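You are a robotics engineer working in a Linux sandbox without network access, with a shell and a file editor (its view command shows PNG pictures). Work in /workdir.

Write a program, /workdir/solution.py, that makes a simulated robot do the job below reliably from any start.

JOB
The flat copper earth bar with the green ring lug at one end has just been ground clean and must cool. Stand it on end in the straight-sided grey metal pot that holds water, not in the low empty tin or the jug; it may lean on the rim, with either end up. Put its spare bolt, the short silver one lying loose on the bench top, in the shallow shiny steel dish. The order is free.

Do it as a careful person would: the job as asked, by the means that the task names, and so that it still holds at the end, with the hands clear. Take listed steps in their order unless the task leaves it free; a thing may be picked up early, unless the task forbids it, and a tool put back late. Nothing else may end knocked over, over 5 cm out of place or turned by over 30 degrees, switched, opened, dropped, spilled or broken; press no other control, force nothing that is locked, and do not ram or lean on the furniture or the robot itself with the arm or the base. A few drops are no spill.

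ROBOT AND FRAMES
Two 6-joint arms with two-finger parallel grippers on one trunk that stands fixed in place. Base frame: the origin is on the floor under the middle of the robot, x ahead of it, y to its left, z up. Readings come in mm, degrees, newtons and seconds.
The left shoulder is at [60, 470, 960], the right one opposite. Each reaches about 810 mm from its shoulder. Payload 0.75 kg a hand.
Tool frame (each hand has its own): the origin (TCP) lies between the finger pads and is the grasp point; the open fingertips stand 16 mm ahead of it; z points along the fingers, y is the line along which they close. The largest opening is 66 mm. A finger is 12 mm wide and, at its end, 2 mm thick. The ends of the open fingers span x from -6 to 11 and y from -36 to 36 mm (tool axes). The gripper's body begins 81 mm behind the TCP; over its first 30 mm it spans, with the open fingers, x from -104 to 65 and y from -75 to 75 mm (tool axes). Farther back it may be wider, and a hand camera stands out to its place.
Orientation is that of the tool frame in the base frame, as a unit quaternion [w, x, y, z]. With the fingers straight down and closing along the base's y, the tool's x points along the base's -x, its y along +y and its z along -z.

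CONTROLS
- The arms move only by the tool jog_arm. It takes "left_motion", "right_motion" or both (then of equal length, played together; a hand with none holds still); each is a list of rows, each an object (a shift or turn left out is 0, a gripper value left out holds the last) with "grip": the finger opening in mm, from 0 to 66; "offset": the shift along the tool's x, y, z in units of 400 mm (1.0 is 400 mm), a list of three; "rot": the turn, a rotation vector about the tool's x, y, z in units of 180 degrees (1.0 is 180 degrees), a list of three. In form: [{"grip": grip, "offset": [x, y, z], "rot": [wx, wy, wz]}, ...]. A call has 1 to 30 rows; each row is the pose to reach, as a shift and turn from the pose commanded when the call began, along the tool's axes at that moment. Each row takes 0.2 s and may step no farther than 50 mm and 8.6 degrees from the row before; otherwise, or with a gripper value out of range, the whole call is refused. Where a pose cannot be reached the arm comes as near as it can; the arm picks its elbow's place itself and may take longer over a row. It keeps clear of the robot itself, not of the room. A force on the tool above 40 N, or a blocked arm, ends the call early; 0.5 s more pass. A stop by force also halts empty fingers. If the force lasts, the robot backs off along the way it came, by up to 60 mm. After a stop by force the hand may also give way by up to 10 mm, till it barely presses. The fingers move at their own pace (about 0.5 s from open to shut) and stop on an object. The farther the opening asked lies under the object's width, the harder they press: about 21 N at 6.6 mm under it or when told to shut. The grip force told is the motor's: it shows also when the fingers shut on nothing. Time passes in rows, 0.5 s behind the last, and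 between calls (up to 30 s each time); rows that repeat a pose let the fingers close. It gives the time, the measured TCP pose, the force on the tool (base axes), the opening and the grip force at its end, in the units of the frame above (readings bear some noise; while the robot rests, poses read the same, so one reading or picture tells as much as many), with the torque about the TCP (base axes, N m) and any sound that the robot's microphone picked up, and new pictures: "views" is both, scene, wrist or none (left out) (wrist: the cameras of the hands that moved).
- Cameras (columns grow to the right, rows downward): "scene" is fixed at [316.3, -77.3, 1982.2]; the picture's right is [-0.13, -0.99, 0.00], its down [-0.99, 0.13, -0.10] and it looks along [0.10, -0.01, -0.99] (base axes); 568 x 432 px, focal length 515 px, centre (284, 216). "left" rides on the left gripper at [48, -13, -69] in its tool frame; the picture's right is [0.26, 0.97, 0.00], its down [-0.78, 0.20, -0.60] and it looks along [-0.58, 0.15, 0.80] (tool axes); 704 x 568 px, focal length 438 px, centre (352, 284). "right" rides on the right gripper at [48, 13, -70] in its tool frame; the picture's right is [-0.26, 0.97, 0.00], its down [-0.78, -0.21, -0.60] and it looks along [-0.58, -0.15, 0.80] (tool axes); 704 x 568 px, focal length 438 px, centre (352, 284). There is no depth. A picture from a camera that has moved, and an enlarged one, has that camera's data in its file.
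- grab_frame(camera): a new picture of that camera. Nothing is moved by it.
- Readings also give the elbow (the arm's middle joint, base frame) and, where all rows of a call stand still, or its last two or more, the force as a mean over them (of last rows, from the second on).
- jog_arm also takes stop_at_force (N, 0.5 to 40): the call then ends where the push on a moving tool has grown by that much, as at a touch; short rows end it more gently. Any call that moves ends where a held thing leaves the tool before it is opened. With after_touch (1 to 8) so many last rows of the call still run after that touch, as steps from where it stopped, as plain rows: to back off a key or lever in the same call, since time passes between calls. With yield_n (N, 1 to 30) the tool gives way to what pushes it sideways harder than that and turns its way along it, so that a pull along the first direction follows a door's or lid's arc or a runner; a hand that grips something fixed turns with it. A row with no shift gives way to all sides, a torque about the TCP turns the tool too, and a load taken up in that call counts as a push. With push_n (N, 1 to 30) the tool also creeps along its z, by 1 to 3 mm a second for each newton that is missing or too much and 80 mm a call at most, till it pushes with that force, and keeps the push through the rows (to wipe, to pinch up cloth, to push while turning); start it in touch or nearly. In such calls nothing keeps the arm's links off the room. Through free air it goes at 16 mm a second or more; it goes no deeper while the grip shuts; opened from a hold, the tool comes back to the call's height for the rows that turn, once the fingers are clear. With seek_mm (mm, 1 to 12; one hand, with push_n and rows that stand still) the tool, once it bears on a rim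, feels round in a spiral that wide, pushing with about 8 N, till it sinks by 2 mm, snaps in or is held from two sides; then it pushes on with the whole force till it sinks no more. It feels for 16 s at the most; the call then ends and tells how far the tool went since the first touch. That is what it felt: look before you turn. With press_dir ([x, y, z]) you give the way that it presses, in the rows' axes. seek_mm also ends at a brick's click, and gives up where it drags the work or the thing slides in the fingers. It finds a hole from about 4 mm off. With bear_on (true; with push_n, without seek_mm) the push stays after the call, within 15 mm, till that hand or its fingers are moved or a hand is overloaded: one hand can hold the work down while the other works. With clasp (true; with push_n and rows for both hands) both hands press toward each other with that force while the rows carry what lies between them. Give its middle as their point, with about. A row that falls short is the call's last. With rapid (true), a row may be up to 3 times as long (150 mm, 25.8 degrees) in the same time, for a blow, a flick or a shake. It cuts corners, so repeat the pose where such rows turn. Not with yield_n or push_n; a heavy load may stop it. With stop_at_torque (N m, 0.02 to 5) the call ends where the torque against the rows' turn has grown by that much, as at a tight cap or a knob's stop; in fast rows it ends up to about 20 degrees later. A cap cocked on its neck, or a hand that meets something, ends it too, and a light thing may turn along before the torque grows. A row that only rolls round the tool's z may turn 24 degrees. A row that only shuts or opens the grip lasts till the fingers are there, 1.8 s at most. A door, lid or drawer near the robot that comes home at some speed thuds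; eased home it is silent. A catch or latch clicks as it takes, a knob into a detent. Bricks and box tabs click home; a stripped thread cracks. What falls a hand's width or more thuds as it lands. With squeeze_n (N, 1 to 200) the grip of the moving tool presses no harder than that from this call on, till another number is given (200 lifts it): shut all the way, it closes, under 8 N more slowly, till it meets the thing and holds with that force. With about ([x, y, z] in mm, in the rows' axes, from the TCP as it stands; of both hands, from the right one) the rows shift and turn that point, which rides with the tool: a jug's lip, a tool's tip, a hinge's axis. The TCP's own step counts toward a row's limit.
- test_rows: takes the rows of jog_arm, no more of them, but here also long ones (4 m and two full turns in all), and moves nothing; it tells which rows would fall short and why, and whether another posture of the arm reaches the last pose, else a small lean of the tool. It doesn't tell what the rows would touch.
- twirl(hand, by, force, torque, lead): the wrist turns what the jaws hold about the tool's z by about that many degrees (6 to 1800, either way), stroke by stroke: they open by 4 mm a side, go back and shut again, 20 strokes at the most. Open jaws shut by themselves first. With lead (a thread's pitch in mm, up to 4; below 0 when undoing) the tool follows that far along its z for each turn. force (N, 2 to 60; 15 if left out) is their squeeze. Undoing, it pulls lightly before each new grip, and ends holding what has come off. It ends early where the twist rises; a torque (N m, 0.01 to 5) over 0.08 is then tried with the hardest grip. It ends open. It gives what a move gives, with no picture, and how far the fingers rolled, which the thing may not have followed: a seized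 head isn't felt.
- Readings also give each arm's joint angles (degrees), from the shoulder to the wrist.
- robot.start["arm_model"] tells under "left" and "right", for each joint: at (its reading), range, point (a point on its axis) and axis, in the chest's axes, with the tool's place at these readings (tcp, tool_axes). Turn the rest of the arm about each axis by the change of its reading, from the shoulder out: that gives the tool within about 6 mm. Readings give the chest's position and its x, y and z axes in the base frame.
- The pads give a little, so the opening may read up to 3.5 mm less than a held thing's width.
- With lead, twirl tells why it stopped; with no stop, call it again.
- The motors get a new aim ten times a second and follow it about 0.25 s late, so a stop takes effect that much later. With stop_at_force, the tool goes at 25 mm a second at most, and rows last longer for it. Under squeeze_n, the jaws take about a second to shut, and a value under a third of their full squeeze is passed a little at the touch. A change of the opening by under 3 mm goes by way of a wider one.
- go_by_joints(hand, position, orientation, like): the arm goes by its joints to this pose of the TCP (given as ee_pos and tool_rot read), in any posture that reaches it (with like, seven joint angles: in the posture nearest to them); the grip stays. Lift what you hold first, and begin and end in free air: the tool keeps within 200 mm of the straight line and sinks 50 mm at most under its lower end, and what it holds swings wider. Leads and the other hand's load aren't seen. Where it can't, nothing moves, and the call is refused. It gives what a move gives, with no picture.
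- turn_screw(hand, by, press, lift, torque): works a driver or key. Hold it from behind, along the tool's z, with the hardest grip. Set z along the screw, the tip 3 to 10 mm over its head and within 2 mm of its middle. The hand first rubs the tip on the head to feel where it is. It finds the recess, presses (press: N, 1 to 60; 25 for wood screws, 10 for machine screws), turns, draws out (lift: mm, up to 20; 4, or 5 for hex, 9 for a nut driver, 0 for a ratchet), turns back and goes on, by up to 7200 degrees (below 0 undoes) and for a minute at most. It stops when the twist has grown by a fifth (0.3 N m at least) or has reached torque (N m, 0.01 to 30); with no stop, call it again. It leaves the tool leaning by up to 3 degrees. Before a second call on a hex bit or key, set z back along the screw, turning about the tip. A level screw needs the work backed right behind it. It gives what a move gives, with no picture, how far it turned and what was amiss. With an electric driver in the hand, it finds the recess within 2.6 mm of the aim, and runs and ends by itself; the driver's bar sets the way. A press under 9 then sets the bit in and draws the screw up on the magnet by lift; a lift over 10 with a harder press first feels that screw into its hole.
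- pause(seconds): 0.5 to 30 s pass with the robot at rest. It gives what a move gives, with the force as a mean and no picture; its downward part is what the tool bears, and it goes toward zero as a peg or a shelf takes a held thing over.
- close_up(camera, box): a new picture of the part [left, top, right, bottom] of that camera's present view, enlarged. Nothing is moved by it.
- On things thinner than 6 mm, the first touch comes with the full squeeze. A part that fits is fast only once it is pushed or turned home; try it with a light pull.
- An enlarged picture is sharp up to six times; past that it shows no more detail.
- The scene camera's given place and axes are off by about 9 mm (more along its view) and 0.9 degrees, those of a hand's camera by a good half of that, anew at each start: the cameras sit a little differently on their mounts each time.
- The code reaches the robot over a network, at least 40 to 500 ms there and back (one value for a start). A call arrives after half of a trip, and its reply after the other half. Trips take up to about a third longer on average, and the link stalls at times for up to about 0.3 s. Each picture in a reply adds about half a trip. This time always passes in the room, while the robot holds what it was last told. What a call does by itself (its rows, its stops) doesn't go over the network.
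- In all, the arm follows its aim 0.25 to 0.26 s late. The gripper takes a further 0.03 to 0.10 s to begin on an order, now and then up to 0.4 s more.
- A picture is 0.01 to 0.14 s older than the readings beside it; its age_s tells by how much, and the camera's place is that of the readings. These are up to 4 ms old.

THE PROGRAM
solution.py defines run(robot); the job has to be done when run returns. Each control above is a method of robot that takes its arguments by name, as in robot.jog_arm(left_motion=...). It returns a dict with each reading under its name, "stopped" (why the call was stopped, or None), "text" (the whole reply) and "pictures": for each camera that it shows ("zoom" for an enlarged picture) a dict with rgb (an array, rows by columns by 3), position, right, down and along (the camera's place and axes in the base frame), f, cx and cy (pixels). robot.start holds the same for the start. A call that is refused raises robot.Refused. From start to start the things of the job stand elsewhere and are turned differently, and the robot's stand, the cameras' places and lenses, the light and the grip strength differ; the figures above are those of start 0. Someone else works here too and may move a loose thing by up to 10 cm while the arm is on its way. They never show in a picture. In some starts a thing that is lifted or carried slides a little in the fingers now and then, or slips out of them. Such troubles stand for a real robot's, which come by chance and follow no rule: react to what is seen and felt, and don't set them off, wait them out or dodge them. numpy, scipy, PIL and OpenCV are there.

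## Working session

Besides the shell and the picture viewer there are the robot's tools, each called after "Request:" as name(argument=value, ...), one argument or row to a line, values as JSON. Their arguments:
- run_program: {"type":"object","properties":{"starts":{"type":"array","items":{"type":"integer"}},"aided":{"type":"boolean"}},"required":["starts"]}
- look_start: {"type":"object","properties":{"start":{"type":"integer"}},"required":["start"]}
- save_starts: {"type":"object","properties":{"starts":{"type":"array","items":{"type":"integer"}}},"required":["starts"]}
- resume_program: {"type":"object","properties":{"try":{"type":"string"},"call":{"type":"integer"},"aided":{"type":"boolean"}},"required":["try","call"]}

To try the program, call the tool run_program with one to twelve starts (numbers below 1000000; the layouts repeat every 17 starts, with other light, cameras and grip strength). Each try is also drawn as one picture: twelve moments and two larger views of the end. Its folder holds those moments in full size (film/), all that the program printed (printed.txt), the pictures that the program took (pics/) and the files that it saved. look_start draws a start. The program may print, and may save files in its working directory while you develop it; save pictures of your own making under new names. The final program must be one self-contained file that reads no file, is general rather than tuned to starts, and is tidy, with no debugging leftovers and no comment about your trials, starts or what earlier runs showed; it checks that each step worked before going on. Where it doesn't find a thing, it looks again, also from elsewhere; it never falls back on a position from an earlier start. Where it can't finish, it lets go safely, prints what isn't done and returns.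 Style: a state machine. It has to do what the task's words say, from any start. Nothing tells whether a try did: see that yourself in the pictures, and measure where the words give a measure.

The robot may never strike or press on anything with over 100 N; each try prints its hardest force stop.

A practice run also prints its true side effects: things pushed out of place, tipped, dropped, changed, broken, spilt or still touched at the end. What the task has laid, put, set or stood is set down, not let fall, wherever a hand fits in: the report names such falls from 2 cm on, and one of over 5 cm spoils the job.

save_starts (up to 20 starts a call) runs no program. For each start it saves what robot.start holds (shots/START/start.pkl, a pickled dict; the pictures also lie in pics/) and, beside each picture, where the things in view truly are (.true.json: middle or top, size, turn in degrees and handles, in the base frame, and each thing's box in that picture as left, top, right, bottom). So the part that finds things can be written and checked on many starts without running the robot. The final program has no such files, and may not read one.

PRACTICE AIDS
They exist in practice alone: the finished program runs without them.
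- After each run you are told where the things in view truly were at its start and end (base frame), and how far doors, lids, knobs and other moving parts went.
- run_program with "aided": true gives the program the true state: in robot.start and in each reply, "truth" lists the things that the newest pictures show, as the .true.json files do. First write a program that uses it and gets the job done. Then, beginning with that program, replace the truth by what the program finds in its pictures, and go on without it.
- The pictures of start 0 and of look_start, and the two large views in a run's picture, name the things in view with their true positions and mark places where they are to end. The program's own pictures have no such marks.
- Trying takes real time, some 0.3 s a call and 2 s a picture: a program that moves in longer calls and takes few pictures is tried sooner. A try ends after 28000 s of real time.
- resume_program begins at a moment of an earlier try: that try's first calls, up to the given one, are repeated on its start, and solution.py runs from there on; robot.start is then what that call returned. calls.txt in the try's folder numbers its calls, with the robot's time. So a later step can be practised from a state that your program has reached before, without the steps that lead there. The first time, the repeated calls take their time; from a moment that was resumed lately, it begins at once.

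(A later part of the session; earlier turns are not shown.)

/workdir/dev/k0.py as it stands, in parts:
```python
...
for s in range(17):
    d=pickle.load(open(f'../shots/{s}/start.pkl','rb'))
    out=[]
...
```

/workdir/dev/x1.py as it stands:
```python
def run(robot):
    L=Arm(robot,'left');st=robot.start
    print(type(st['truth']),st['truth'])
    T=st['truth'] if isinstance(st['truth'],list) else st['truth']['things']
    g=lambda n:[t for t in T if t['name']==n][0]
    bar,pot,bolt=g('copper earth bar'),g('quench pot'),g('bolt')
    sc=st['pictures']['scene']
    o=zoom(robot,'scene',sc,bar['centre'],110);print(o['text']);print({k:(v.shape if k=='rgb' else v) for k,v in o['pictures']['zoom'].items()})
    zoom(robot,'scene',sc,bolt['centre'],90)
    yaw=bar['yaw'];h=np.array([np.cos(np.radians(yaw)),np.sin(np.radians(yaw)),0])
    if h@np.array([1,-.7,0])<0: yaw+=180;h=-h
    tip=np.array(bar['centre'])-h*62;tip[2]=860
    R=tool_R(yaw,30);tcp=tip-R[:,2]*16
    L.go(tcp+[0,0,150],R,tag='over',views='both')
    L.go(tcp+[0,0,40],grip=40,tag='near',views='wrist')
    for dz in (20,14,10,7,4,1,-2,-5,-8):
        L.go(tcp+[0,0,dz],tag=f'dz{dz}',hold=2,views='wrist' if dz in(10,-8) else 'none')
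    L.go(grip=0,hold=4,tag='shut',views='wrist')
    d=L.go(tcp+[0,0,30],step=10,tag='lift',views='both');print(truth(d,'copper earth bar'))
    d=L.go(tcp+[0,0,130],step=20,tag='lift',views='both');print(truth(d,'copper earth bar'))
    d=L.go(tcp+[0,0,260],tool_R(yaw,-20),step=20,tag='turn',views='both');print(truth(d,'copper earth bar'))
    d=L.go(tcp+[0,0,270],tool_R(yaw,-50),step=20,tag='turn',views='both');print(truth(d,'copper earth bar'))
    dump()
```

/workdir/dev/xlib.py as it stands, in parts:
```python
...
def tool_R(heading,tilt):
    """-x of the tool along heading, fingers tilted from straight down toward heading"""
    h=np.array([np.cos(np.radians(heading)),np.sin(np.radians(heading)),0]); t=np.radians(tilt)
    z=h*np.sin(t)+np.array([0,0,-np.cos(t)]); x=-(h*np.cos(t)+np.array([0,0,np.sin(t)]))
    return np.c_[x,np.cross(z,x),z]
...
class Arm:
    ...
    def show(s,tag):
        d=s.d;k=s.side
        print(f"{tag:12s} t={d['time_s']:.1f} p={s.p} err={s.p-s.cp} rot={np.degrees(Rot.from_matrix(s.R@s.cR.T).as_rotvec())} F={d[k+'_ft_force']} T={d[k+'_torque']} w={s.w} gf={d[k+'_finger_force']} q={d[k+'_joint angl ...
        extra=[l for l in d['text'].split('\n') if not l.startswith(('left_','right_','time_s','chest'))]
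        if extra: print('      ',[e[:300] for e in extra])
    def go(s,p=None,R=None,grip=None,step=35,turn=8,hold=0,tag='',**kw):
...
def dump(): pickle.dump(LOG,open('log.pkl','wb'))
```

View /workdir/runs/002_start2/film.png

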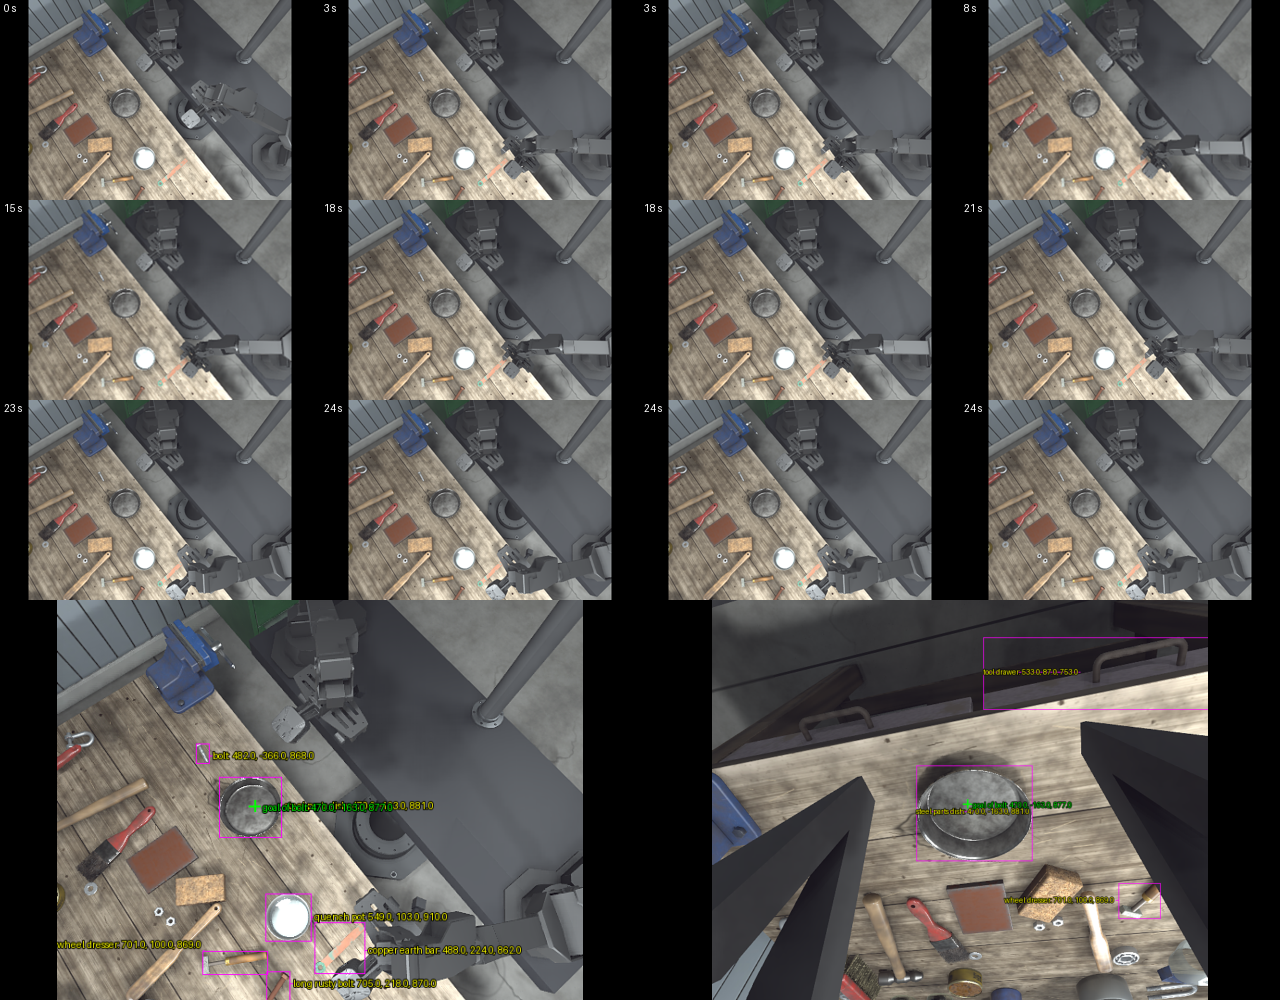

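```bash
cd /workdir/dev; cat > mont.py <<'E'
import sys
from PIL import Image
def mont(files,out,cols=3,w=560):
    ims=[Image.open(f).convert('RGB') for f in files]
    h=max(int(i.height*w/i.width) for i in ims); h=min(h,int(w*1.0))
    rows=(len(ims)+cols-1)//cols
    W=Image.new('RGB',(w*cols,h*rows))
    for k,i in enumerate(ims):
        s=min(w/i.width,h/i.height)
        W.paste(i.resize((int(i.width*s),int(i.height*s)),Image.LANCZOS),((k%cols)*w,(k//cols)*h))
    W.save(out)
if __name__=='__main__':
    mont(sys.argv[3:],'/tmp/v.png',int(sys.argv[1]),int(sys.argv[2]))
E
cd ../runs/002_start2/pics; python3 /workdir/dev/mont.py 3 540 001_zoom.png 002_zoom.png 003_left.png 007_left.png 015_left.png 016_left.png
```

```text
(no output)
```

View /tmp/v.png

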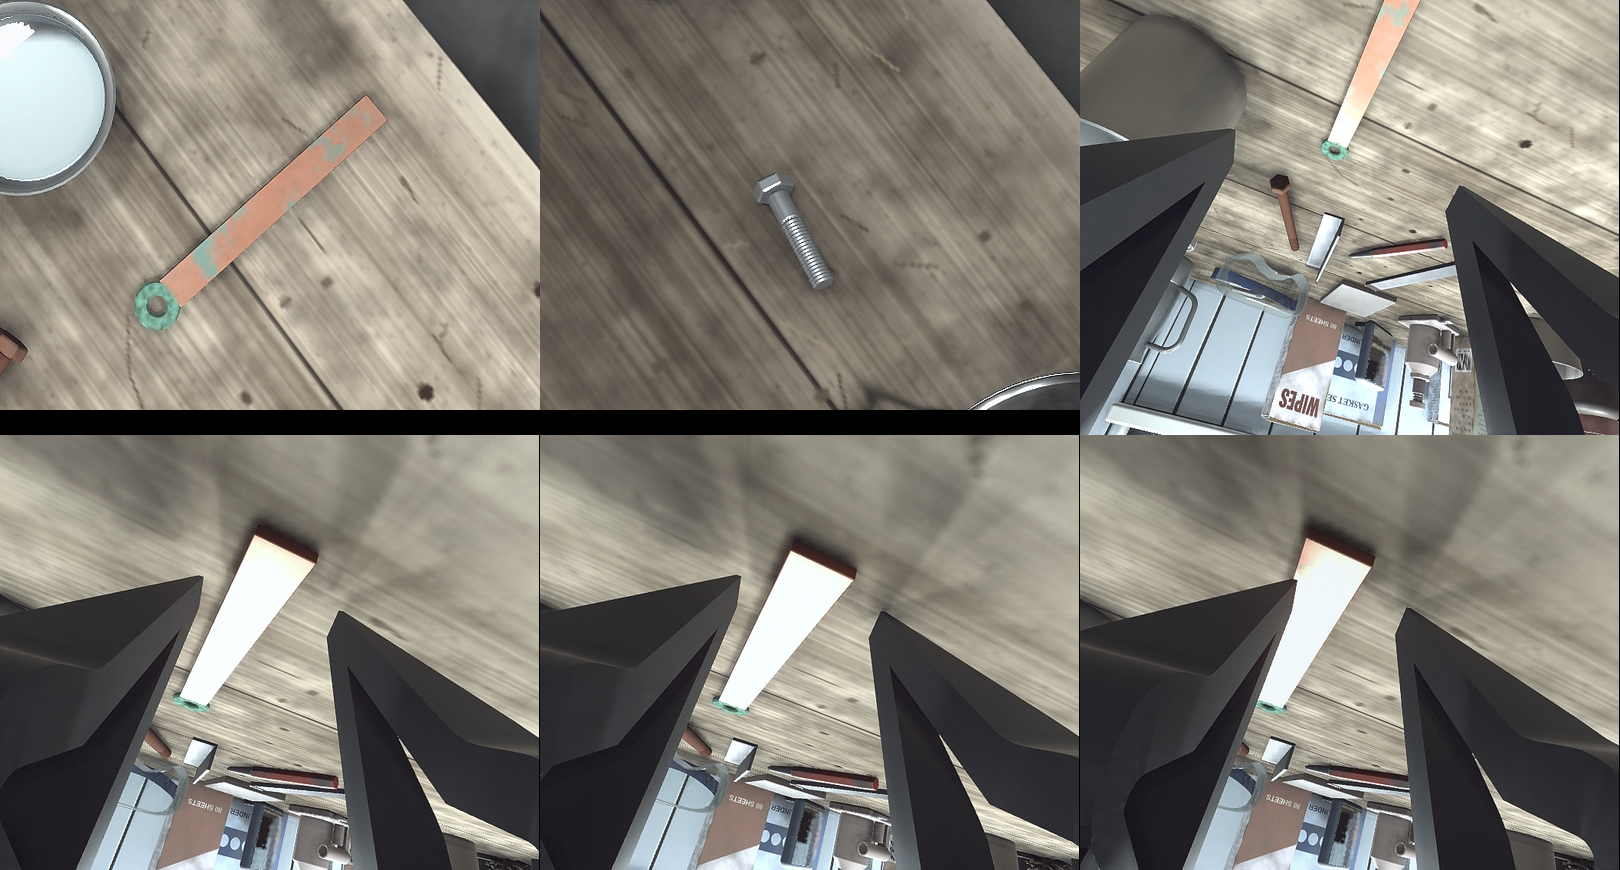

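```bash
cd /workdir/dev; cat > vis.py <<'E'
import numpy as np, cv2
from scipy.optimize import least_squares
from scipy.spatial.transform import Rotation as Rot

def rotvec(v): return Rot.from_rotvec(v).as_matrix()

class View:
    def __init__(self, pic):
        self.rgb = np.ascontiguousarray(pic["rgb"][..., :3])
        self.pos = np.array(pic["position"], float)
        u, _, vt = np.linalg.svd(np.column_stack([pic["right"], pic["down"], pic["along"]]))
        self.rot = u @ vt
        self.f, self.centre = float(pic["f"]), np.array([pic["cx"], pic["cy"]], float) - 0.5
        self.size = np.array(self.rgb.shape[1::-1])

    def moved(self, pos, rot):
        other = object.__new__(View); other.__dict__.update(self.__dict__)
        other.pos, other.rot = np.array(pos), np.array(rot)
        return other

    def project(self, points):
        local = (np.asarray(points, float) - self.pos) @ self.rot
        return self.centre + self.f * local[..., :2] / np.maximum(local[..., 2:], 1e-3)

    def rays(self, pixels):
        flat = (np.asarray(pixels, float) - self.centre) / self.f
        return np.concatenate([flat, np.ones_like(flat[..., :1])], -1) @ self.rot.T

    def on_plane(self, pixels, z):
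        rays = self.rays(pixels)
        return self.pos + rays * ((z - self.pos[2]) / np.minimum(rays[..., 2:], -1e-3))

    def flatten(self, grid, z, image=None):
        """The picture as it lies on the level plane z, and where it is valid."""
        image = self.rgb if image is None else image
        points = grid.points(z)
        pixels = self.project(points).astype(np.float32)
        valid = np.all((pixels >= 0) & (pixels <= self.size - 1), -1)
        shrink = grid.step * self.f / max(np.linalg.norm(points[valid].mean(0) - self.pos), 1) if valid.any() else 1
        if shrink > 1.2:
            image = cv2.GaussianBlur(image, (0, 0), 0.4 * shrink)
        return cv2.remap(image, pixels[..., 0], pixels[..., 1], cv2.INTER_LINEAR, borderMode=cv2.BORDER_REPLICATE), valid

class Grid:
    def __init__(self, low, high, step):
        self.low, self.step = np.array(low[:2], float), step
        self.shape = tuple(np.ceil((np.array(high[:2]) - self.low) / step).astype(int)[::-1])
    def points(self, z):
        rows, cols = np.indices(self.shape)
        return np.dstack([self.low[0] + cols * self.step, self.low[1] + rows * self.step, np.full(self.shape, float(z))])
    def to_xy(self, pixels): return self.low + np.asarray(pixels, float) * self.step
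    def to_px(self, xy): return (np.asarray(xy, float)[..., :2] - self.low) / self.step

def disc(r): return cv2.getStructuringElement(cv2.MORPH_ELLIPSE,(2*int(r)+1,2*int(r)+1))

def bright_mask(view):
    red = cv2.GaussianBlur(view.rgb[..., 0], (0, 0), 1.0)
    dark = (red < 0.42 * np.percentile(red, 85)).astype(np.uint8)
    dark = cv2.morphologyEx(dark, cv2.MORPH_OPEN, disc(5))
    return 1 - cv2.dilate(dark, disc(4))

def grain(view, grid, z, fine, coarse):
    rgb, valid = view.flatten(grid, z)
    keep, _ = view.flatten(grid, z, bright_mask(view).astype(np.float32))
    valid = (valid & (keep > 0.9)).astype(np.float32)
    level = np.log(rgb.astype(np.float32).mean(2) + 8) * valid
    blur = lambda a, s: cv2.GaussianBlur(a, (0, 0), s / grid.step)
    band = (blur(level, fine) / (blur(valid, fine) + 1e-4) - blur(level, coarse) / (blur(valid, coarse) + 1e-4)) * valid
    power = np.sqrt(blur(band * band, 1.5*coarse) / (blur(valid, 1.5*coarse) + 1e-4) + 1e-4)
    return np.tanh(band / power / 1.5).astype(np.float32), valid

def match_patches(seen, seen_ok, ref, ref_ok, half, reach, stride):
    out = []
    ref = cv2.copyMakeBorder(ref, reach, reach, reach, reach, cv2.BORDER_CONSTANT)
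    for r in range(half, seen.shape[0] - half, stride):
        for c in range(half, seen.shape[1] - half, stride):
            box = np.s_[r - half:r + half + 1, c - half:c + half + 1]
            if seen_ok[box].mean() < 0.75 or ref_ok[box].mean() < 0.3: continue
            area = ref[r - half:r + half + 2 * reach + 1, c - half:c + half + 2 * reach + 1]
            score = cv2.matchTemplate(area, seen[box], cv2.TM_CCOEFF_NORMED)
            _, best, _, (x, y) = cv2.minMaxLoc(score)
            if best < 0.4 or min(x, y) == 0 or max(x, y) == 2 * reach: continue
            dx = 0.5 * (score[y, x + 1] - score[y, x - 1]) / max(2 * best - score[y, x + 1] - score[y, x - 1], 1e-6)
            dy = 0.5 * (score[y + 1, x] - score[y - 1, x]) / max(2 * best - score[y + 1, x] - score[y - 1, x], 1e-6)
            out.append([c, r, c + x - reach + dx, r + y - reach + dy, best])
    return np.array(out).reshape(-1, 5)

def register(view, refs, z, debug=None):
    aim = view.on_plane(view.centre, z)[:2] - view.pos[:2]
    height=view.pos[2]-z
    aim = view.pos[:2] + aim * min(1, 0.7*height / max(np.linalg.norm(aim), 1))
    span = np.clip(1.0*height, 130, 300)
    cur = view; info=[]
    for step, fine, coarse, half, reach, stride, tol in ((2.5, 2.5, 14, 35, 70, 25, 6), (1.5, 1.5, 9, 24, 15, 20, 2.5), (1.0, 1.0, 6, 18, 5, 18, 1.0)):
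        grid = Grid(aim - span, aim + span, step)
        seen, seen_ok = grain(cur, grid, z, fine, coarse)
        ref, ref_ok = np.zeros_like(seen), np.zeros_like(seen)
        for other in refs:
            g, ok = grain(other, grid, z, fine, coarse)
            ref, ref_ok = np.where(ok > 0, g, ref), np.maximum(ref_ok, ok)
        m = match_patches(seen, seen_ok, ref, ref_ok, int(half / step), int(reach / step), int(stride*span/200 / step))
        if debug is not None: debug.append((seen,ref,m))
        if len(m) < 8: return None,info+[len(m)]
        here, there = grid.to_xy(m[:, :2]), grid.to_xy(m[:, 2:4])
        pixels = cur.project(np.c_[here, np.full(len(m), z)])
        if reach > 30:
            _, good = cv2.estimateAffinePartial2D(here, there, method=cv2.RANSAC, ransacReprojThreshold=8)
            good = good.ravel() > 0
        else:
            good = np.ones(len(m), bool)
        def pose(x): return view.moved(view.pos + x[:3], rotvec(x[3:]) @ view.rot)
        def miss(x): return pose(x).on_plane(pixels, z)[:, :2] - there
        x = np.r_[cur.pos - view.pos, Rot.from_matrix(cur.rot @ view.rot.T).as_rotvec()]
        for _ in range(2):
            x = least_squares(lambda x: np.r_[miss(x)[good].ravel() / (0.5 * tol), x[:3] / 30, x[3:] / 0.1], x, loss='cauchy', x_scale=[1,1,1,.005,.005,.005]).x
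            err=np.linalg.norm(miss(x), axis=1); good = err < 1.5*tol
        cur = pose(x); info.append((len(m),int(good.sum()),round(float(np.median(err)),2)))
        if good.sum()<8: return None,info
    return cur,info
E
cat > t_reg.py <<'E'
import pickle,time,sys
from vis import *
np.set_printoptions(precision=1,suppress=True,linewidth=150)
def rep(tag,v,refs):
    t=time.time();c,info=register(v,refs,860)
    if c is None: print(tag,'FAIL',info);return
    print(tag,c.pos-v.pos,np.degrees(Rot.from_matrix(c.rot@v.rot.T).as_rotvec()),info,round(time.time()-t,2))
for s in range(17):
    d=pickle.load(open(f'../shots/{s}/start.pkl','rb'))
    for k in('left','right'): rep(f'{s} {k}',View(d['pictures'][k]),[View(d['pictures']['scene'])])
L=pickle.load(open('../runs/002_start2/log.pkl','rb'))
refs=[View(L[0][1]['pictures']['scene']),View(L[1][1]['pictures']['zoom'])]
for tag,d in L:
    if 'left' in d['pictures']: rep(tag,View(d['pictures']['left']),refs)
E
python3 t_reg.py
```

```text
0 left [-4.  12.7  1.9] [-0.6  2.9 -3.6] [(93, 66, 1.85), (149, 123, 0.58), (161, 129, 0.26)] 2.09
0 right [ -8.3   0.9 -10. ] [ 0.9 -0.2  0.4] [(93, 69, 3.17), (143, 101, 0.84), (145, 120, 0.2)] 1.1
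1 left [  0.3 -12.9  -8.1] [ 2.3 -0.4  1.9] [(65, 39, 1.46), (72, 61, 0.36), (78, 75, 0.24)] 0.9
1 right [ -5.1 -28.9  17.4] [-1.3  2.  -0.5] [(76, 52, 1.19), (113, 84, 0.65), (112, 94, 0.39)] 1.27
2 left [7.2 3.  5.8] [-5.5  4.9  2. ] [(63, 40, 2.59), (96, 84, 0.48), (106, 99, 0.17)] 0.94
2 right [15.  -7.7 -7.8] [-1.7  1.4  2.8] [(94, 73, 1.82), (141, 113, 0.6), (148, 133, 0.35)] 1.14
3 left [-14.8   5.6   8.1] [-0.9 -0.8 -1.2] [(77, 62, 1.29), (127, 107, 0.48), (137, 114, 0.18)] 1.13
3 right [-12.9  10.8  13.1] [ 0.2 -0.7 -1.7] [(71, 41, 2.46), (99, 79, 0.33), (100, 97, 0.16)] 1.37
4 left [ -1.6  16.2 -12.3] [ 2.5  1.6 -2. ] [(102, 88, 1.36), (178, 140, 0.35), (186, 159, 0.21)] 1.26
4 right [ -6.1  10.1 -10.2] [-1.  -0.  -1.1] [(109, 75, 2.68), (152, 113, 0.8), (153, 117, 0.38)] 1.29
5 left [-6.3 -1.3 14.3] [-2.5  1.5 -1.5] [(53, 49, 0.63), (102, 96, 0.2), (123, 112, 0.13)] 0.94
5 right [ -0.7 -13.2   2.8] [-1.   1.9  3.5] [(85, 58, 1.91), (128, 95, 0.55), (133, 119, 0.16)] 1.04
6 left [6.7 3.7 4. ] [ 1.3  1.  -1.2] [(66, 57, 1.11), (101, 101, 0.4), (131, 113, 0.22)] 1.11
6 right [ 9.4 -9.3  7. ] [-1.3  0.8  2. ] [(114, 81, 3.01), (157, 118, 1.03), (164, 121, 0.32)] 1.45
7 left [-18.8 -17.3   3.3] [-0.3  0.  -0.6] [(32, 32, 0.47), (71, 70, 0.5), (88, 81, 0.4)] 0.91
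7 right [-18.8 -17.    3.1] [ 0.1 -2.3  2.6] [(109, 61, 3.45), (143, 95, 1.43), (147, 115, 0.34)] 1.12
8 left [-12.9  12.4   7.3] [ 0.6  3.  -3.1] [(114, 88, 1.75), (164, 139, 0.6), (188, 164, 0.19)] 1.55
8 right [-11.4   5.7  -4.4] [-0.4 -0.2 -2.6] [(116, 97, 1.8), (180, 126, 1.19), (167, 130, 0.32)] 1.39
9 left [ 0.7  1.  -6. ] [ 2.7 -3.  -0.4] [(81, 49, 3.19), (106, 81, 0.45), (101, 94, 0.17)] 1.02
9 right [-4.2  0.6  0.8] [0.6 2.6 1.8] [(84, 65, 1.5), (144, 118, 0.52), (156, 138, 0.25)] 1.06
10 left [ 0.3 -4.2 -2.2] [ 0.8 -2.5  1.8] [(110, 84, 1.64), (167, 138, 0.53), (187, 166, 0.23)] 1.75
10 right [-2.8 -1.2 -6.7] [-0.7 -1.2 -0.3] [(108, 78, 2.91), (154, 107, 1.06), (139, 118, 0.51)] 1.19
11 left [-6.1 -7.3 -1. ] [-1.2  0.5  0.9] [(125, 105, 1.34), (196, 163, 0.86), (218, 176, 0.25)] 1.38
11 right [-1.4  0.3 -5.4] [-0.7 -2.  -2.9] [(115, 80, 3.44), (158, 102, 0.85), (152, 124, 0.2)] 1.29
12 left [16.   5.1 -8.5] [ 0.6 -0.6  1.9] [(90, 58, 1.48), (113, 90, 0.46), (130, 117, 0.25)] 1.53
12 right [ 7.4 14.8 -9.6] [-3.1 -2.6 -3.1] [(117, 82, 2.25), (168, 134, 0.78), (177, 150, 0.41)] 2.1
13 left [  8.2 -35.5 -12.1] [1.5 0.8 3. ] [(82, 75, 0.88), (136, 123, 0.37), (163, 152, 0.19)] 1.15
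13 right [  2.  -24.6  -1.3] [-2.7  0.2 -5.1] [(58, 21, 38.54), (110, 82, 0.85), (125, 109, 0.33)] 1.15
14 left [ 1.9 -2.   5.2] [ 0.5 -0.  -3. ] [(104, 77, 2.35), (155, 127, 0.58), (164, 137, 0.18)] 1.28
14 right [ 4.  -7.9 -2. ] [2.7 3.  1.5] [(112, 78, 3.68), (157, 108, 1.35), (147, 122, 0.3)] 1.2
15 left [ 16.6  11.3 -17.6] [-3.7 -0.3  1.3] [(10, 8, 0.77), (17, 17, 0.28), (21, 21, 0.22)] 0.82
15 right [ 25.5   9.3 -25.8] [-1.5  0.2  1.4] [(95, 71, 1.87), (119, 98, 0.52), (140, 118, 0.46)] 1.17
16 left [-7.3 -6.2 -6.2] [ 2.7 -0.9  4.4] [(85, 71, 1.21), (137, 125, 0.27), (153, 145, 0.18)] 1.58
16 right [ -5.8 -14.3   3.4] [-2.1  0.2  2.6] [(110, 68, 3.23), (144, 113, 0.71), (157, 130, 0.36)] 1.43
 [7.2 3.1 5.6] [-5.5  4.9  2. ] [(63, 40, 2.25), (95, 83, 0.51), (105, 98, 0.21)] 4.16
over [ 2.6 -1.6  2.3] [-7.7  3.9  5.3] [(61, 52, 2.14), (118, 115, 0.3), (132, 127, 0.16)] 0.88
near [ 4.6 -0.   3.4] [-7.3  3.4  7.2] [(44, 28, 3.36), (91, 91, 0.55), (129, 125, 0.16)] 0.6
dz10 [45.5 -7.5  8.4] [-14.7  -1.3   3.4] [(20, 12, 3.26), (15, 10, 1.36), (9, 8, 0.28)] 0.41
dz-8 [ -7.1 -21.2  -1.2] [-6.5 -3.   4.6] [(11, 8, 0.71), (22, 17, 1.54), (17, 10, 0.94)] 0.46
shut FAIL [(12, 5, 50.66)]
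lift [4.4 0.4 1.8] [-7.2  3.3  7.3] [(33, 19, 4.52), (80, 78, 1.12), (114, 85, 0.3)] 0.54
lift [ 3.2 -0.7 -0.5] [-7.7  3.7  5.4] [(62, 51, 2.61), (101, 96, 0.62), (131, 110, 0.17)] 0.82
turn [4.9 8.5 2.9] [-6.9  1.9  1.9] [(39, 37, 1.26), (86, 82, 0.34), (100, 85, 0.16)] 2.73
turn [5.  8.6 2.9] [-6.9  1.9  1.9] [(39, 38, 1.32), (88, 84, 0.34), (101, 87, 0.17)] 1.45
```

```bash
cd /workdir/dev; cat > x2.py <<'E'
def run(robot):
    for side,y in(('left',330),('right',-330)):
        A=Arm(robot,side)
        A.go([440,y,1010],tool_R(0,-15),tag='over',views='wrist')
        for g in (50,34,18,0):
            A.go(grip=g,hold=2,tag=f'{side}{g}',views='wrist')
    dump()
E
sed -i "s/if extra: print/extra=[e for e in extra if 'joints allow' not in e and 'stops so far' not in e]\n        if extra: print/" xlib.py
sed -i "s/def dump(): .*/def dump():\n    pickle.dump(LOG,open('log.pkl','wb'))\n    print('.'*3000)/" xlib.py; sed -i "s/print('.'\*3000)/print(' '*1500)/" xlib.py
cat xlib.py x2.py > ../solution.py
```

```text
(no output)
```

Request:
run_program(
  starts=[2,5],
  aided=true,
)

```text
start 2: the program ran to its end; ended at 19 s after 10 calls; force stops 0; side effects: none; picture: runs/003_start2/film.png
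truly, at the start (base frame, mm): copper earth bar middle [486.0, 226.0, 862.0], turned 2.0 degrees; quench pot middle [549.0, 103.0, 910.0], turned -175.0 degrees; bolt middle [482.0, -366.0, 868.0], turned 81.0 degrees; steel parts dish middle [470.0, -163.0, 881.0], turned -37.0 degrees
truly, at the end (base frame, mm): copper earth bar middle [486.0, 226.0, 862.0], turned 2.0 degrees; quench pot middle [549.0, 103.0, 910.0], turned -175.0 degrees; bolt middle [482.0, -366.0, 868.0], turned 81.0 degrees; steel parts dish middle [470.0, -163.0, 881.0], turned -37.0 degrees; vice jaw middle [358.0, -585.0, 930.0], slid to 0.0 (shut 0.0, open 80.0); centre punch middle [685.0, 350.0, 866.0], turned -32.0 degrees; vice screw bar middle [283.0, -585.0, 906.0], turned to 0.0 degrees (shut 0.0, open 200.0); long rusty bolt middle [705.0, 218.0, 870.0], turned 18.0 degrees; steel base plate middle [710.0, -195.0, 865.0], turned -90.0 degrees; paint brush middle [770.0, -295.0, 868.0], turned 11.0 degrees; wheel dresser middle [701.0, 100.0, 869.0], turned -29.0 degrees; sanding block middle [675.0, -75.0, 875.0], turned -32.0 degrees; shackle middle [712.0, -592.0, 868.0], turned -20.0 degrees; nut middle [780.0, -95.0, 865.0], turned -70.0 degrees; nut middle [770.0, -60.0, 865.0], turned -90.0 degrees
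truly, parts that move: tool drawer slides from 0 (shut) to 320 (open) mm: 0 at the start, 0 to 0 on the way, 0 at the end; vice jaw slides from 0 (shut) to 80 (open) mm: 0 at the start, 0 to 0 on the way, 0 at the end; vice screw bar turns from 0 (shut) to 200 (open) degrees: 0 at the start, 0 to 0 on the way, 0 at the end
7.6] stop=None
over         t=12.4 p=[ 439.  -327.6 1008.3] err=[-1.   2.4 -1.7] rot=[0.47 0.17 0.05] F=[-16.4, -5.6, -4.9] T=[0.13, 0.01, -0.03] w=66.1 gf=0.0 q=[18.1, 19.1, 0.0, 75.2, 5.2, 99.9, 18.2] stop=None
right50      t=14.2 p=[ 440.  -328.9 1008.1] err=[ 0.   1.1 -1.9] rot=[0.58 0.06 0.04] F=[-8.5, -2.3, -1.6] T=[-0.11, 0.31, -0.01] w=50.0 gf=0.0 q=[17.8, 19.2, 0.0, 75.1, 5.2, 99.9, 17.9] stop=None
right34      t=15.9 p=[ 440.9 -329.2 1008. ] err=[ 0.9  0.8 -2. ] rot=[0.7  0.06 0.02] F=[-3.0, -0.4, 2.1] T=[-0.14, 0.29, 0.02] w=34.0 gf=0.0 q=[17.8, 19.2, 0.0, 75.1, 5.2, 99.8, 17.9] stop=None
right18      t=17.6 p=[ 440.8 -329.2 1007.8] err=[ 0.8  0.8 -2.2] rot=[0.7  0.17 0.02] F=[-5.4, -1.3, -0.2] T=[-0.18, 0.31, 0.01] w=18.0 gf=0.1 q=[17.8, 19.4, 0.0, 75.0, 5.3, 100.0, 17.9] stop=None
right0       t=19.3 p=[ 441.3 -329.  1007.6] err=[ 1.3  1.  -2.4] rot=[0.7  0.06 0.02] F=[-0.1, 0.0, 3.4] T=[-0.15, 0.31, 0.0] w=0.0 gf=19.8 q=[17.8, 19.4, 0.0, 75.0, 5.3, 99.8, 17.9] stop=None

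start 5: the program ran to its end; ended at 18 s after 10 calls; force stops 0; side effects: none; picture: runs/003_start5/film.png
truly, at the start (base frame, mm): copper earth bar middle [473.0, 347.0, 862.0], turned -128.0 degrees; quench pot middle [396.0, 110.0, 910.0], turned -6.0 degrees; bolt middle [418.0, -252.0, 868.0], turned -169.0 degrees; steel parts dish middle [447.0, -136.0, 881.0], turned 95.0 degrees
truly, at the end (base frame, mm): copper earth bar middle [473.0, 347.0, 862.0], turned -128.0 degrees; quench pot middle [396.0, 110.0, 910.0], turned -6.0 degrees; bolt middle [418.0, -252.0, 868.0], turned -169.0 degrees; steel parts dish middle [447.0, -136.0, 881.0], turned 95.0 degrees; steel base plate middle [710.0, -245.0, 865.0], turned -90.0 degrees; long rusty bolt middle [705.0, 168.0, 870.0], turned 18.0 degrees; sanding block middle [675.0, -125.0, 875.0], turned -32.0 degrees; vice screw bar middle [283.0, -635.0, 906.0], turned to 0.0 degrees (shut 0.0, open 200.0); angle iron offcut middle [755.0, 225.0, 872.0], turned 7.0 degrees; paint brush middle [770.0, -345.0, 868.0], turned 11.0 degrees; wheel dresser middle [701.0, 49.0, 869.0], turned -29.0 degrees; nut middle [780.0, -145.0, 865.0], turned -70.0 degrees; nut middle [770.0, -110.0, 865.0], turned -90.0 degrees
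truly, parts that move: tool drawer slides from 0 (shut) to 320 (open) mm: 0 at the start, 0 to 0 on the way, 0 at the end; vice screw bar turns from 0 (shut) to 200 (open) degrees: 0 at the start, 0 to 0 on the way, 0 at the end
        t=11.6 p=[ 436.8 -328.1 1010.4] err=[-3.2  1.9  0.4] rot=[ 0.6  -0.05  0.15] F=[-16.1, -4.5, -5.6] T=[0.05, -0.21, -0.07] w=65.9 gf=0.2 q=[18.1, 18.5, 0.0, 75.8, 5.2, 99.8, 18.1] stop=None
right50      t=13.0 p=[ 437.7 -329.1 1009.6] err=[-2.3  0.9 -0.4] rot=[ 0.57  0.29 -0.07] F=[-7.3, -1.5, -0.8] T=[-0.16, 0.26, -0.02] w=50.2 gf=0.0 q=[17.9, 18.8, 0.0, 75.5, 5.3, 100.1, 18.0] stop=None
right34      t=14.6 p=[ 437.9 -329.  1009.7] err=[-2.1  1.  -0.3] rot=[ 0.57  0.17 -0.07] F=[-11.1, -3.8, -3.8] T=[-0.04, -0.09, 0.0] w=34.3 gf=0.1 q=[17.9, 18.9, 0.0, 75.4, 5.3, 100.1, 18.0] stop=None
right18      t=16.0 p=[ 438.2 -329.  1009.6] err=[-1.8  1.  -0.4] rot=[ 0.57  0.17 -0.07] F=[0.6, 0.7, 2.5] T=[-0.18, 0.26, 0.01] w=18.1 gf=0.0 q=[17.9, 18.9, 0.0, 75.4, 5.3, 100.0, 18.0] stop=None
right0       t=17.6 p=[ 438.3 -329.2 1009.2] err=[-1.7  0.8 -0.8] rot=[ 0.57  0.17 -0.07] F=[-3.5, -1.4, -0.6] T=[-0.09, 0.13, 0.0] w=0.0 gf=18.9 q=[17.9, 18.9, 0.0, 75.4, 5.3, 100.0, 18.0] stop=None
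```

```bash
cd /workdir/runs/003_start5/pics; ls *.png | tr '\n' ' '; python3 - <<'E'
import cv2,numpy as np,glob
fs=sorted(glob.glob('*_left.png'))[1:]
ims=[]
for f in [fs[0],fs[2],fs[3],fs[4]]:
    im=cv2.imread(f); im=(255*(im/255.)**0.6).astype(np.uint8); ims.append(im)
cv2.imwrite('/tmp/v.png',np.vstack([np.hstack(ims[:2]),np.hstack(ims[2:])]))
E
```

```text
000_left.png 000_right.png 000_scene.png 001_left.png 002_left.png 003_left.png 005_left.png 006_left.png 007_right.png 009_right.png 010_right.png 011_right.png 012_right.png 
```

View /tmp/v.png

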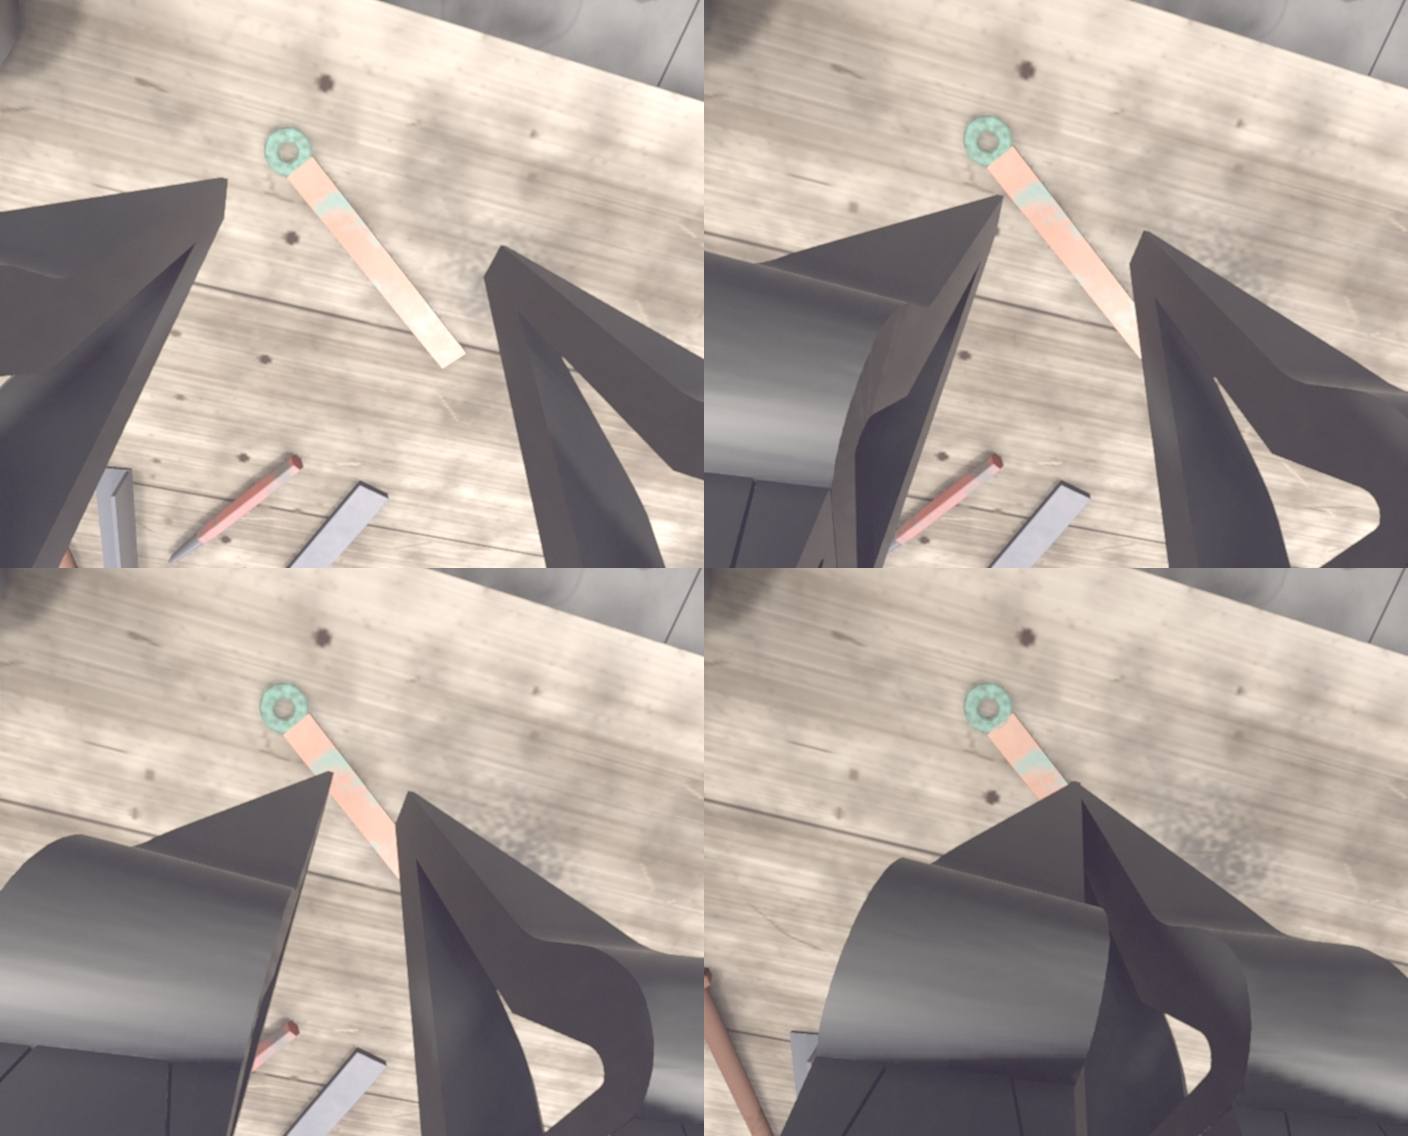

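```bash
cd /workdir/dev; cat > t_fing.py <<'E'
import pickle
from vis import *
np.set_printoptions(precision=1,suppress=True,linewidth=170)
def qmat(q): return Rot.from_quat([q[1],q[2],q[3],q[0]]).as_matrix()
def toolview(d,side):
    v=View(d['pictures'][side]);p=np.array(d[side+'_ee_pos']);R=qmat(d[side+'_tool_rot'])
    return v.moved(R.T@(v.pos-p),R.T@v.rot)
if __name__=='__main__':
  for s in (2,5):
    L=pickle.load(open(f'../runs/003_start{s}/log.pkl','rb'))
    for tag,d in L:
        if not tag: continue
        for side in('left','right'):
            if side not in d['pictures']: continue
            v=toolview(d,side);w=d[side+'_grip_width']
            if w<10: continue
            g=cv2.GaussianBlur(v.rgb[...,0],(0,0),.7);m=(g<0.5*np.percentile(g,80)).astype(np.uint8)
            m=cv2.morphologyEx(m,cv2.MORPH_OPEN,disc(1))
            cs,_=cv2.findContours(m,cv2.RETR_EXTERNAL,cv2.CHAIN_APPROX_NONE)
            out=[]
            for sg in(-1,1):
                tip=v.project([0,sg*w/2,16])
                c=min([c for c in cs if cv2.contourArea(c)>5000],key=lambda c:np.linalg.norm(c[:,0]-tip,axis=1).min())
                ap=cv2.approxPolyDP(c,1.3,True)[:,0]
                i=np.argmin(np.linalg.norm(ap-v.project([6,sg*w/2,16]),axis=1))
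                out.append([tuple(map(int,ap[(i+k)%len(ap)])) for k in range(-3,4)])
            print(s,side,w,v.pos,v.project([[6,-w/2,16],[-6,-w/2,16],[6,w/2,16],[-6,w/2,16]]).round().tolist());print('   ',out[0]);print('   ',out[1])
  print(v.rot.round(3).tolist())
E
python3 t_fing.py
```

```text
2 left 65.8 [ 47.  -12.8 -69.6] [[205.0, 168.0], [201.0, 218.0], [500.0, 239.0], [478.0, 280.0]]
    [(187, 238), (189, 230), (200, 211), (202, 170), (200, 168), (18, 189), (8, 189)]
    [(679, 497), (703, 506), (703, 362), (502, 244), (496, 243), (477, 276), (494, 362)]
2 left 50.2 [ 46.9 -13.  -69.3] [[243.0, 178.0], [237.0, 228.0], [469.0, 233.0], [448.0, 275.0]]
    [(134, 470), (124, 464), (236, 221), (240, 179), (230, 178), (191, 184), (182, 187)]
    [(621, 487), (703, 522), (703, 381), (470, 236), (464, 234), (447, 267), (447, 275)]
2 left 34.1 [ 46.8 -12.9 -69.4] [[282.0, 187.0], [273.0, 236.0], [435.0, 224.0], [416.0, 268.0]]
    [(182, 470), (180, 464), (269, 236), (278, 189), (271, 187), (111, 225), (93, 227)]
    [(703, 403), (692, 398), (649, 367), (435, 227), (430, 226), (415, 261), (423, 340)]
2 left 17.9 [ 46.9 -13.  -69.5] [[320.0, 197.0], [309.0, 244.0], [400.0, 216.0], [384.0, 261.0]]
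    [(289, 295), (288, 292), (307, 235), (315, 198), (309, 196), (149, 247), (142, 244)]
    [(672, 403), (639, 388), (589, 350), (402, 219), (397, 218), (383, 252), (386, 308)]
2 right 66.1 [ 48.5  12.7 -70. ] [[206.0, 245.0], [228.0, 285.0], [499.0, 175.0], [502.0, 224.0]]
    [(219, 346), (231, 285), (216, 257), (210, 250), (143, 288), (89, 323), (0, 376)]
    [(554, 172), (552, 174), (527, 173), (523, 175), (525, 219), (540, 246), (540, 256)]
2 right 50.0 [ 48.2  12.3 -70.1] [[239.0, 235.0], [259.0, 277.0], [461.0, 182.0], [467.0, 231.0]]
    [(259, 267), (254, 260), (247, 243), (240, 243), (110, 325), (102, 332), (36, 375)]
    [(560, 179), (553, 194), (492, 183), (482, 185), (485, 226), (518, 293), (518, 299)]
2 right 34.0 [ 48.5  13.  -69.8] [[270.0, 229.0], [289.0, 271.0], [421.0, 193.0], [430.0, 240.0]]
    [(296, 266), (291, 259), (282, 236), (276, 234), (157, 315), (150, 318), (135, 331)]
    [(556, 182), (554, 217), (450, 193), (442, 195), (449, 240), (475, 301), (474, 304)]
2 right 18.0 [ 48.2  12.9 -69.8] [[305.0, 220.0], [321.0, 264.0], [385.0, 201.0], [396.0, 248.0]]
    [(331, 267), (319, 230), (316, 225), (311, 226), (189, 315), (132, 359), (126, 362)]
    [(547, 245), (512, 236), (409, 202), (402, 205), (410, 243), (433, 307), (433, 313)]
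5 left 66.3 [ 48.5 -13.  -69.2] [[203.0, 175.0], [200.0, 225.0], [499.0, 246.0], [477.0, 287.0]]
    [(223, 217), (226, 188), (225, 179), (209, 179), (0, 212), (0, 375), (9, 374)]
    [(703, 359), (542, 266), (505, 246), (501, 246), (483, 278), (499, 344), (498, 353)]
5 left 49.8 [ 48.5 -13.1 -68.6] [[244.0, 186.0], [238.0, 235.0], [467.0, 239.0], [447.0, 281.0]]
    [(232, 287), (257, 225), (262, 187), (258, 186), (159, 208), (146, 209), (139, 212)]
    [(583, 304), (528, 269), (480, 241), (471, 238), (455, 271), (467, 335), (467, 342)]
5 left 34.2 [ 48.4 -12.8 -69. ] [[280.0, 194.0], [272.0, 241.0], [433.0, 230.0], [415.0, 273.0]]
    [(292, 223), (298, 199), (297, 195), (291, 195), (94, 252), (85, 252), (78, 257)]
    [(521, 278), (500, 267), (446, 232), (440, 231), (426, 262), (465, 567), (587, 567)]
5 left 17.9 [ 48.4 -12.8 -69. ] [[318.0, 203.0], [307.0, 249.0], [398.0, 222.0], [382.0, 266.0]]
    [(323, 242), (332, 206), (330, 204), (314, 208), (162, 267), (155, 268), (151, 272)]
    [(533, 302), (469, 262), (417, 226), (409, 223), (396, 253), (401, 317), (399, 325)]
5 right 65.9 [ 47.7  12.8 -69.9] [[205.0, 242.0], [227.0, 282.0], [498.0, 171.0], [502.0, 221.0]]
    [(210, 335), (222, 283), (221, 277), (202, 244), (197, 245), (99, 304), (0, 361)]
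    [(497, 120), (507, 158), (507, 165), (503, 170), (503, 177), (507, 179), (509, 171)]
5 right 50.2 [ 47.4  12.6 -69.9] [[236.0, 232.0], [257.0, 274.0], [460.0, 178.0], [466.0, 227.0]]
    [(250, 341), (245, 340), (255, 273), (236, 236), (229, 238), (61, 344), (0, 380)]
    [(605, 196), (487, 177), (479, 177), (476, 179), (479, 217), (482, 227), (500, 264)]
5 right 34.3 [ 47.3  12.5 -69.9] [[270.0, 224.0], [288.0, 267.0], [423.0, 187.0], [431.0, 235.0]]
    [(281, 334), (289, 267), (282, 246), (272, 228), (264, 230), (227, 253), (209, 267)]
    [(618, 227), (445, 187), (438, 187), (435, 189), (441, 230), (454, 267), (459, 275)]
5 right 18.1 [ 47.4  12.6 -69.9] [[304.0, 216.0], [320.0, 260.0], [385.0, 196.0], [396.0, 243.0]]
    [(318, 320), (322, 255), (308, 219), (302, 220), (110, 358), (97, 364), (94, 369)]
    [(651, 277), (403, 196), (396, 197), (395, 201), (404, 240), (425, 302), (426, 311)]
[[-0.255, -0.775, -0.578], [0.967, -0.205, -0.151], [-0.001, -0.598, 0.802]]
```

```bash
cd /workdir/dev; cat > t_fing2.py <<'E'
from t_fing import *
from scipy.ndimage import map_coordinates
np.set_printoptions(precision=2)
items=[]  # (group, view in tool frame, opening)
for s in range(17):
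    d=pickle.load(open(f'../shots/{s}/start.pkl','rb'))
    for side in('left','right'):
        if s not in(2,5): items.append(((s,side),toolview(d,side),d[side+'_grip_width']))
for s in (2,5):
    for tag,d in pickle.load(open(f'../runs/003_start{s}/log.pkl','rb')):
        for side in('left','right'):
            if tag and side in d['pictures'] and d[side+'_grip_width']>30: items.append(((s,side),toolview(d,side),d[side+'_grip_width']))
# model: A(ax,az) B(bx,bz) C(cx at z=-15) D(dx,dy at z=-10) thickness, inner offset
def outline(m,w):
    ax,az,bx,bz,cx,dx,dy,th,y0=m
    segs=[]
    for s in(-1,1):
        P=np.array([[dx,s*(w/2+dy),-10],[ax,s*(w/2+th),az],[ax,s*(w/2+y0),az],[bx,s*(w/2+y0),bz],[cx,s*(w/2+y0),-12]])
        for i,n in((0,14),(2,8),(3,14)):
            a,b=(P[i],P[i+1]) if s<0 else (P[i+1],P[i])
            t=np.linspace(.1,.9,n)[:,None]
            segs.append(np.stack([a+t*(b-a),a+(t+.01)*(b-a)],1))
    return np.concatenate(segs)
def pts(v,m,w,x):
    vv=v.moved(v.pos+x[:3],rotvec(x[3:6])@v.rot) if len(x)>3 else v.moved(v.pos+x,v.rot)
    u=vv.project(outline(m,w));t=u[:,1]-u[:,0];t/=np.linalg.norm(t,axis=1,keepdims=True)
    return u[:,0],np.c_[t[:,1],-t[:,0]]
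def samp(g,u): return map_coordinates(g,[u[...,1],u[...,0]],order=1,mode='nearest')
v=[i for i in items if i[0]==(2,'left')][0][1]
for px in[(496,243),(477,276),(494,362)]:
    r=v.rays(px);print(v.pos+r*(33-v.pos[1])/r[1])
m=np.array([6,16,-4,16,-14,17,12,2,0.])
G={};edges=[]
for g,v,w in items:
    if g in G: continue
    im=cv2.GaussianBlur(np.log(v.rgb[...,0].astype(np.float32)+10),(0,0),2)
    best=max(((np.clip(samp(im,u+5*n)-samp(im,u-5*n),-.5,.7).mean(),x) for x in np.stack(np.meshgrid(np.arange(-10,11,2.),np.arange(-10,11,2.),np.arange(-9,10,3.)),-1).reshape(-1,3) for u,n in[pts(v,m,w,x)]),key=lambda a:a[0])
    G[g]=np.r_[best[1],0,0,0]
keys=list(G)
for it,rng in enumerate((14,8,4,3)):
    obs=[]
    for g,v,w in items:
        im=cv2.GaussianBlur(v.rgb[...,0].astype(np.float32),(0,0),.8)
        u,n=pts(v,m,w,G[g]);o=np.arange(-rng,rng+.01,.25)
        q=u[:,None]+o[None,:,None]*n[:,None]
        gr=samp(im,q+n[:,None])-samp(im,q-n[:,None]);k=gr.argmax(1);ok=gr.max(1)>12
        obs.append((q[np.arange(len(q)),k],ok))
    def res(z):
        mm=z[:9];X=z[9:].reshape(-1,6);r=[]
        for (g,v,w),(q,ok) in zip(items,obs):
            u,n=pts(v,mm,w,X[keys.index(g)]);r.append(((q-u)*n).sum(1)[ok]/.7)
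        return np.concatenate(r+[(X[:,:3]/4).ravel(),(X[:,3:]/.006).ravel(),[(mm[1]-16)*5]])
    z=np.r_[m,np.concatenate([G[k] for k in keys])]
    z=least_squares(res,z,loss='soft_l1',x_scale='jac',max_nfev=12).x
    m=z[:9];G=dict(zip(keys,z[9:].reshape(-1,6)));print(m,np.median(np.abs(res(z)))*.7)
X=np.array(list(G.values()));print(X[:,:3].mean(0),X[:,:3].std(0),np.abs(X[:,:3]).max(0),np.degrees(X[:,3:].std(0)))
print({k:G[k] for k in[(2,'left'),(5,'left'),(2,'right')]})
E
time python3 t_fing2.py
```

```text
[ 4.38 33.   16.98]
[-5.72 33.   17.49]
[-10.47  33.    -6.63]
[  5.61  18.03  -4.07  19.24 -10.06  16.08   6.5    3.77   0.05] 1.603932069809715
[ 6.19 20.34 -4.15 20.64 -9.98 14.91  7.38  0.29  0.34] 0.5756743120576384
[ 6.38 20.61 -4.18 20.7  -9.88 14.68  7.56 -0.28  0.36] 0.5025102076431686
[ 6.58 20.68 -4.5  20.71 -9.81 14.09  9.06 -1.1   0.49] 0.34208004224689664
[-1.62 -0.3   1.96] [3.6  3.76 5.41] [ 8.67  9.73 13.04] [1.46 0.57 0.85]
{(2, 'left'): array([0.74, 3.12, 1.31, 0.03, 0.01, 0.  ]), (5, 'left'): array([ 1.49, -1.32, -4.77,  0.03,  0.02,  0.  ]), (2, 'right'): array([ 0.44, -6.71,  1.79, -0.02,  0.01, -0.01])}
real	1m38.621s
user	1m38.852s
sys	0m5.368s
```

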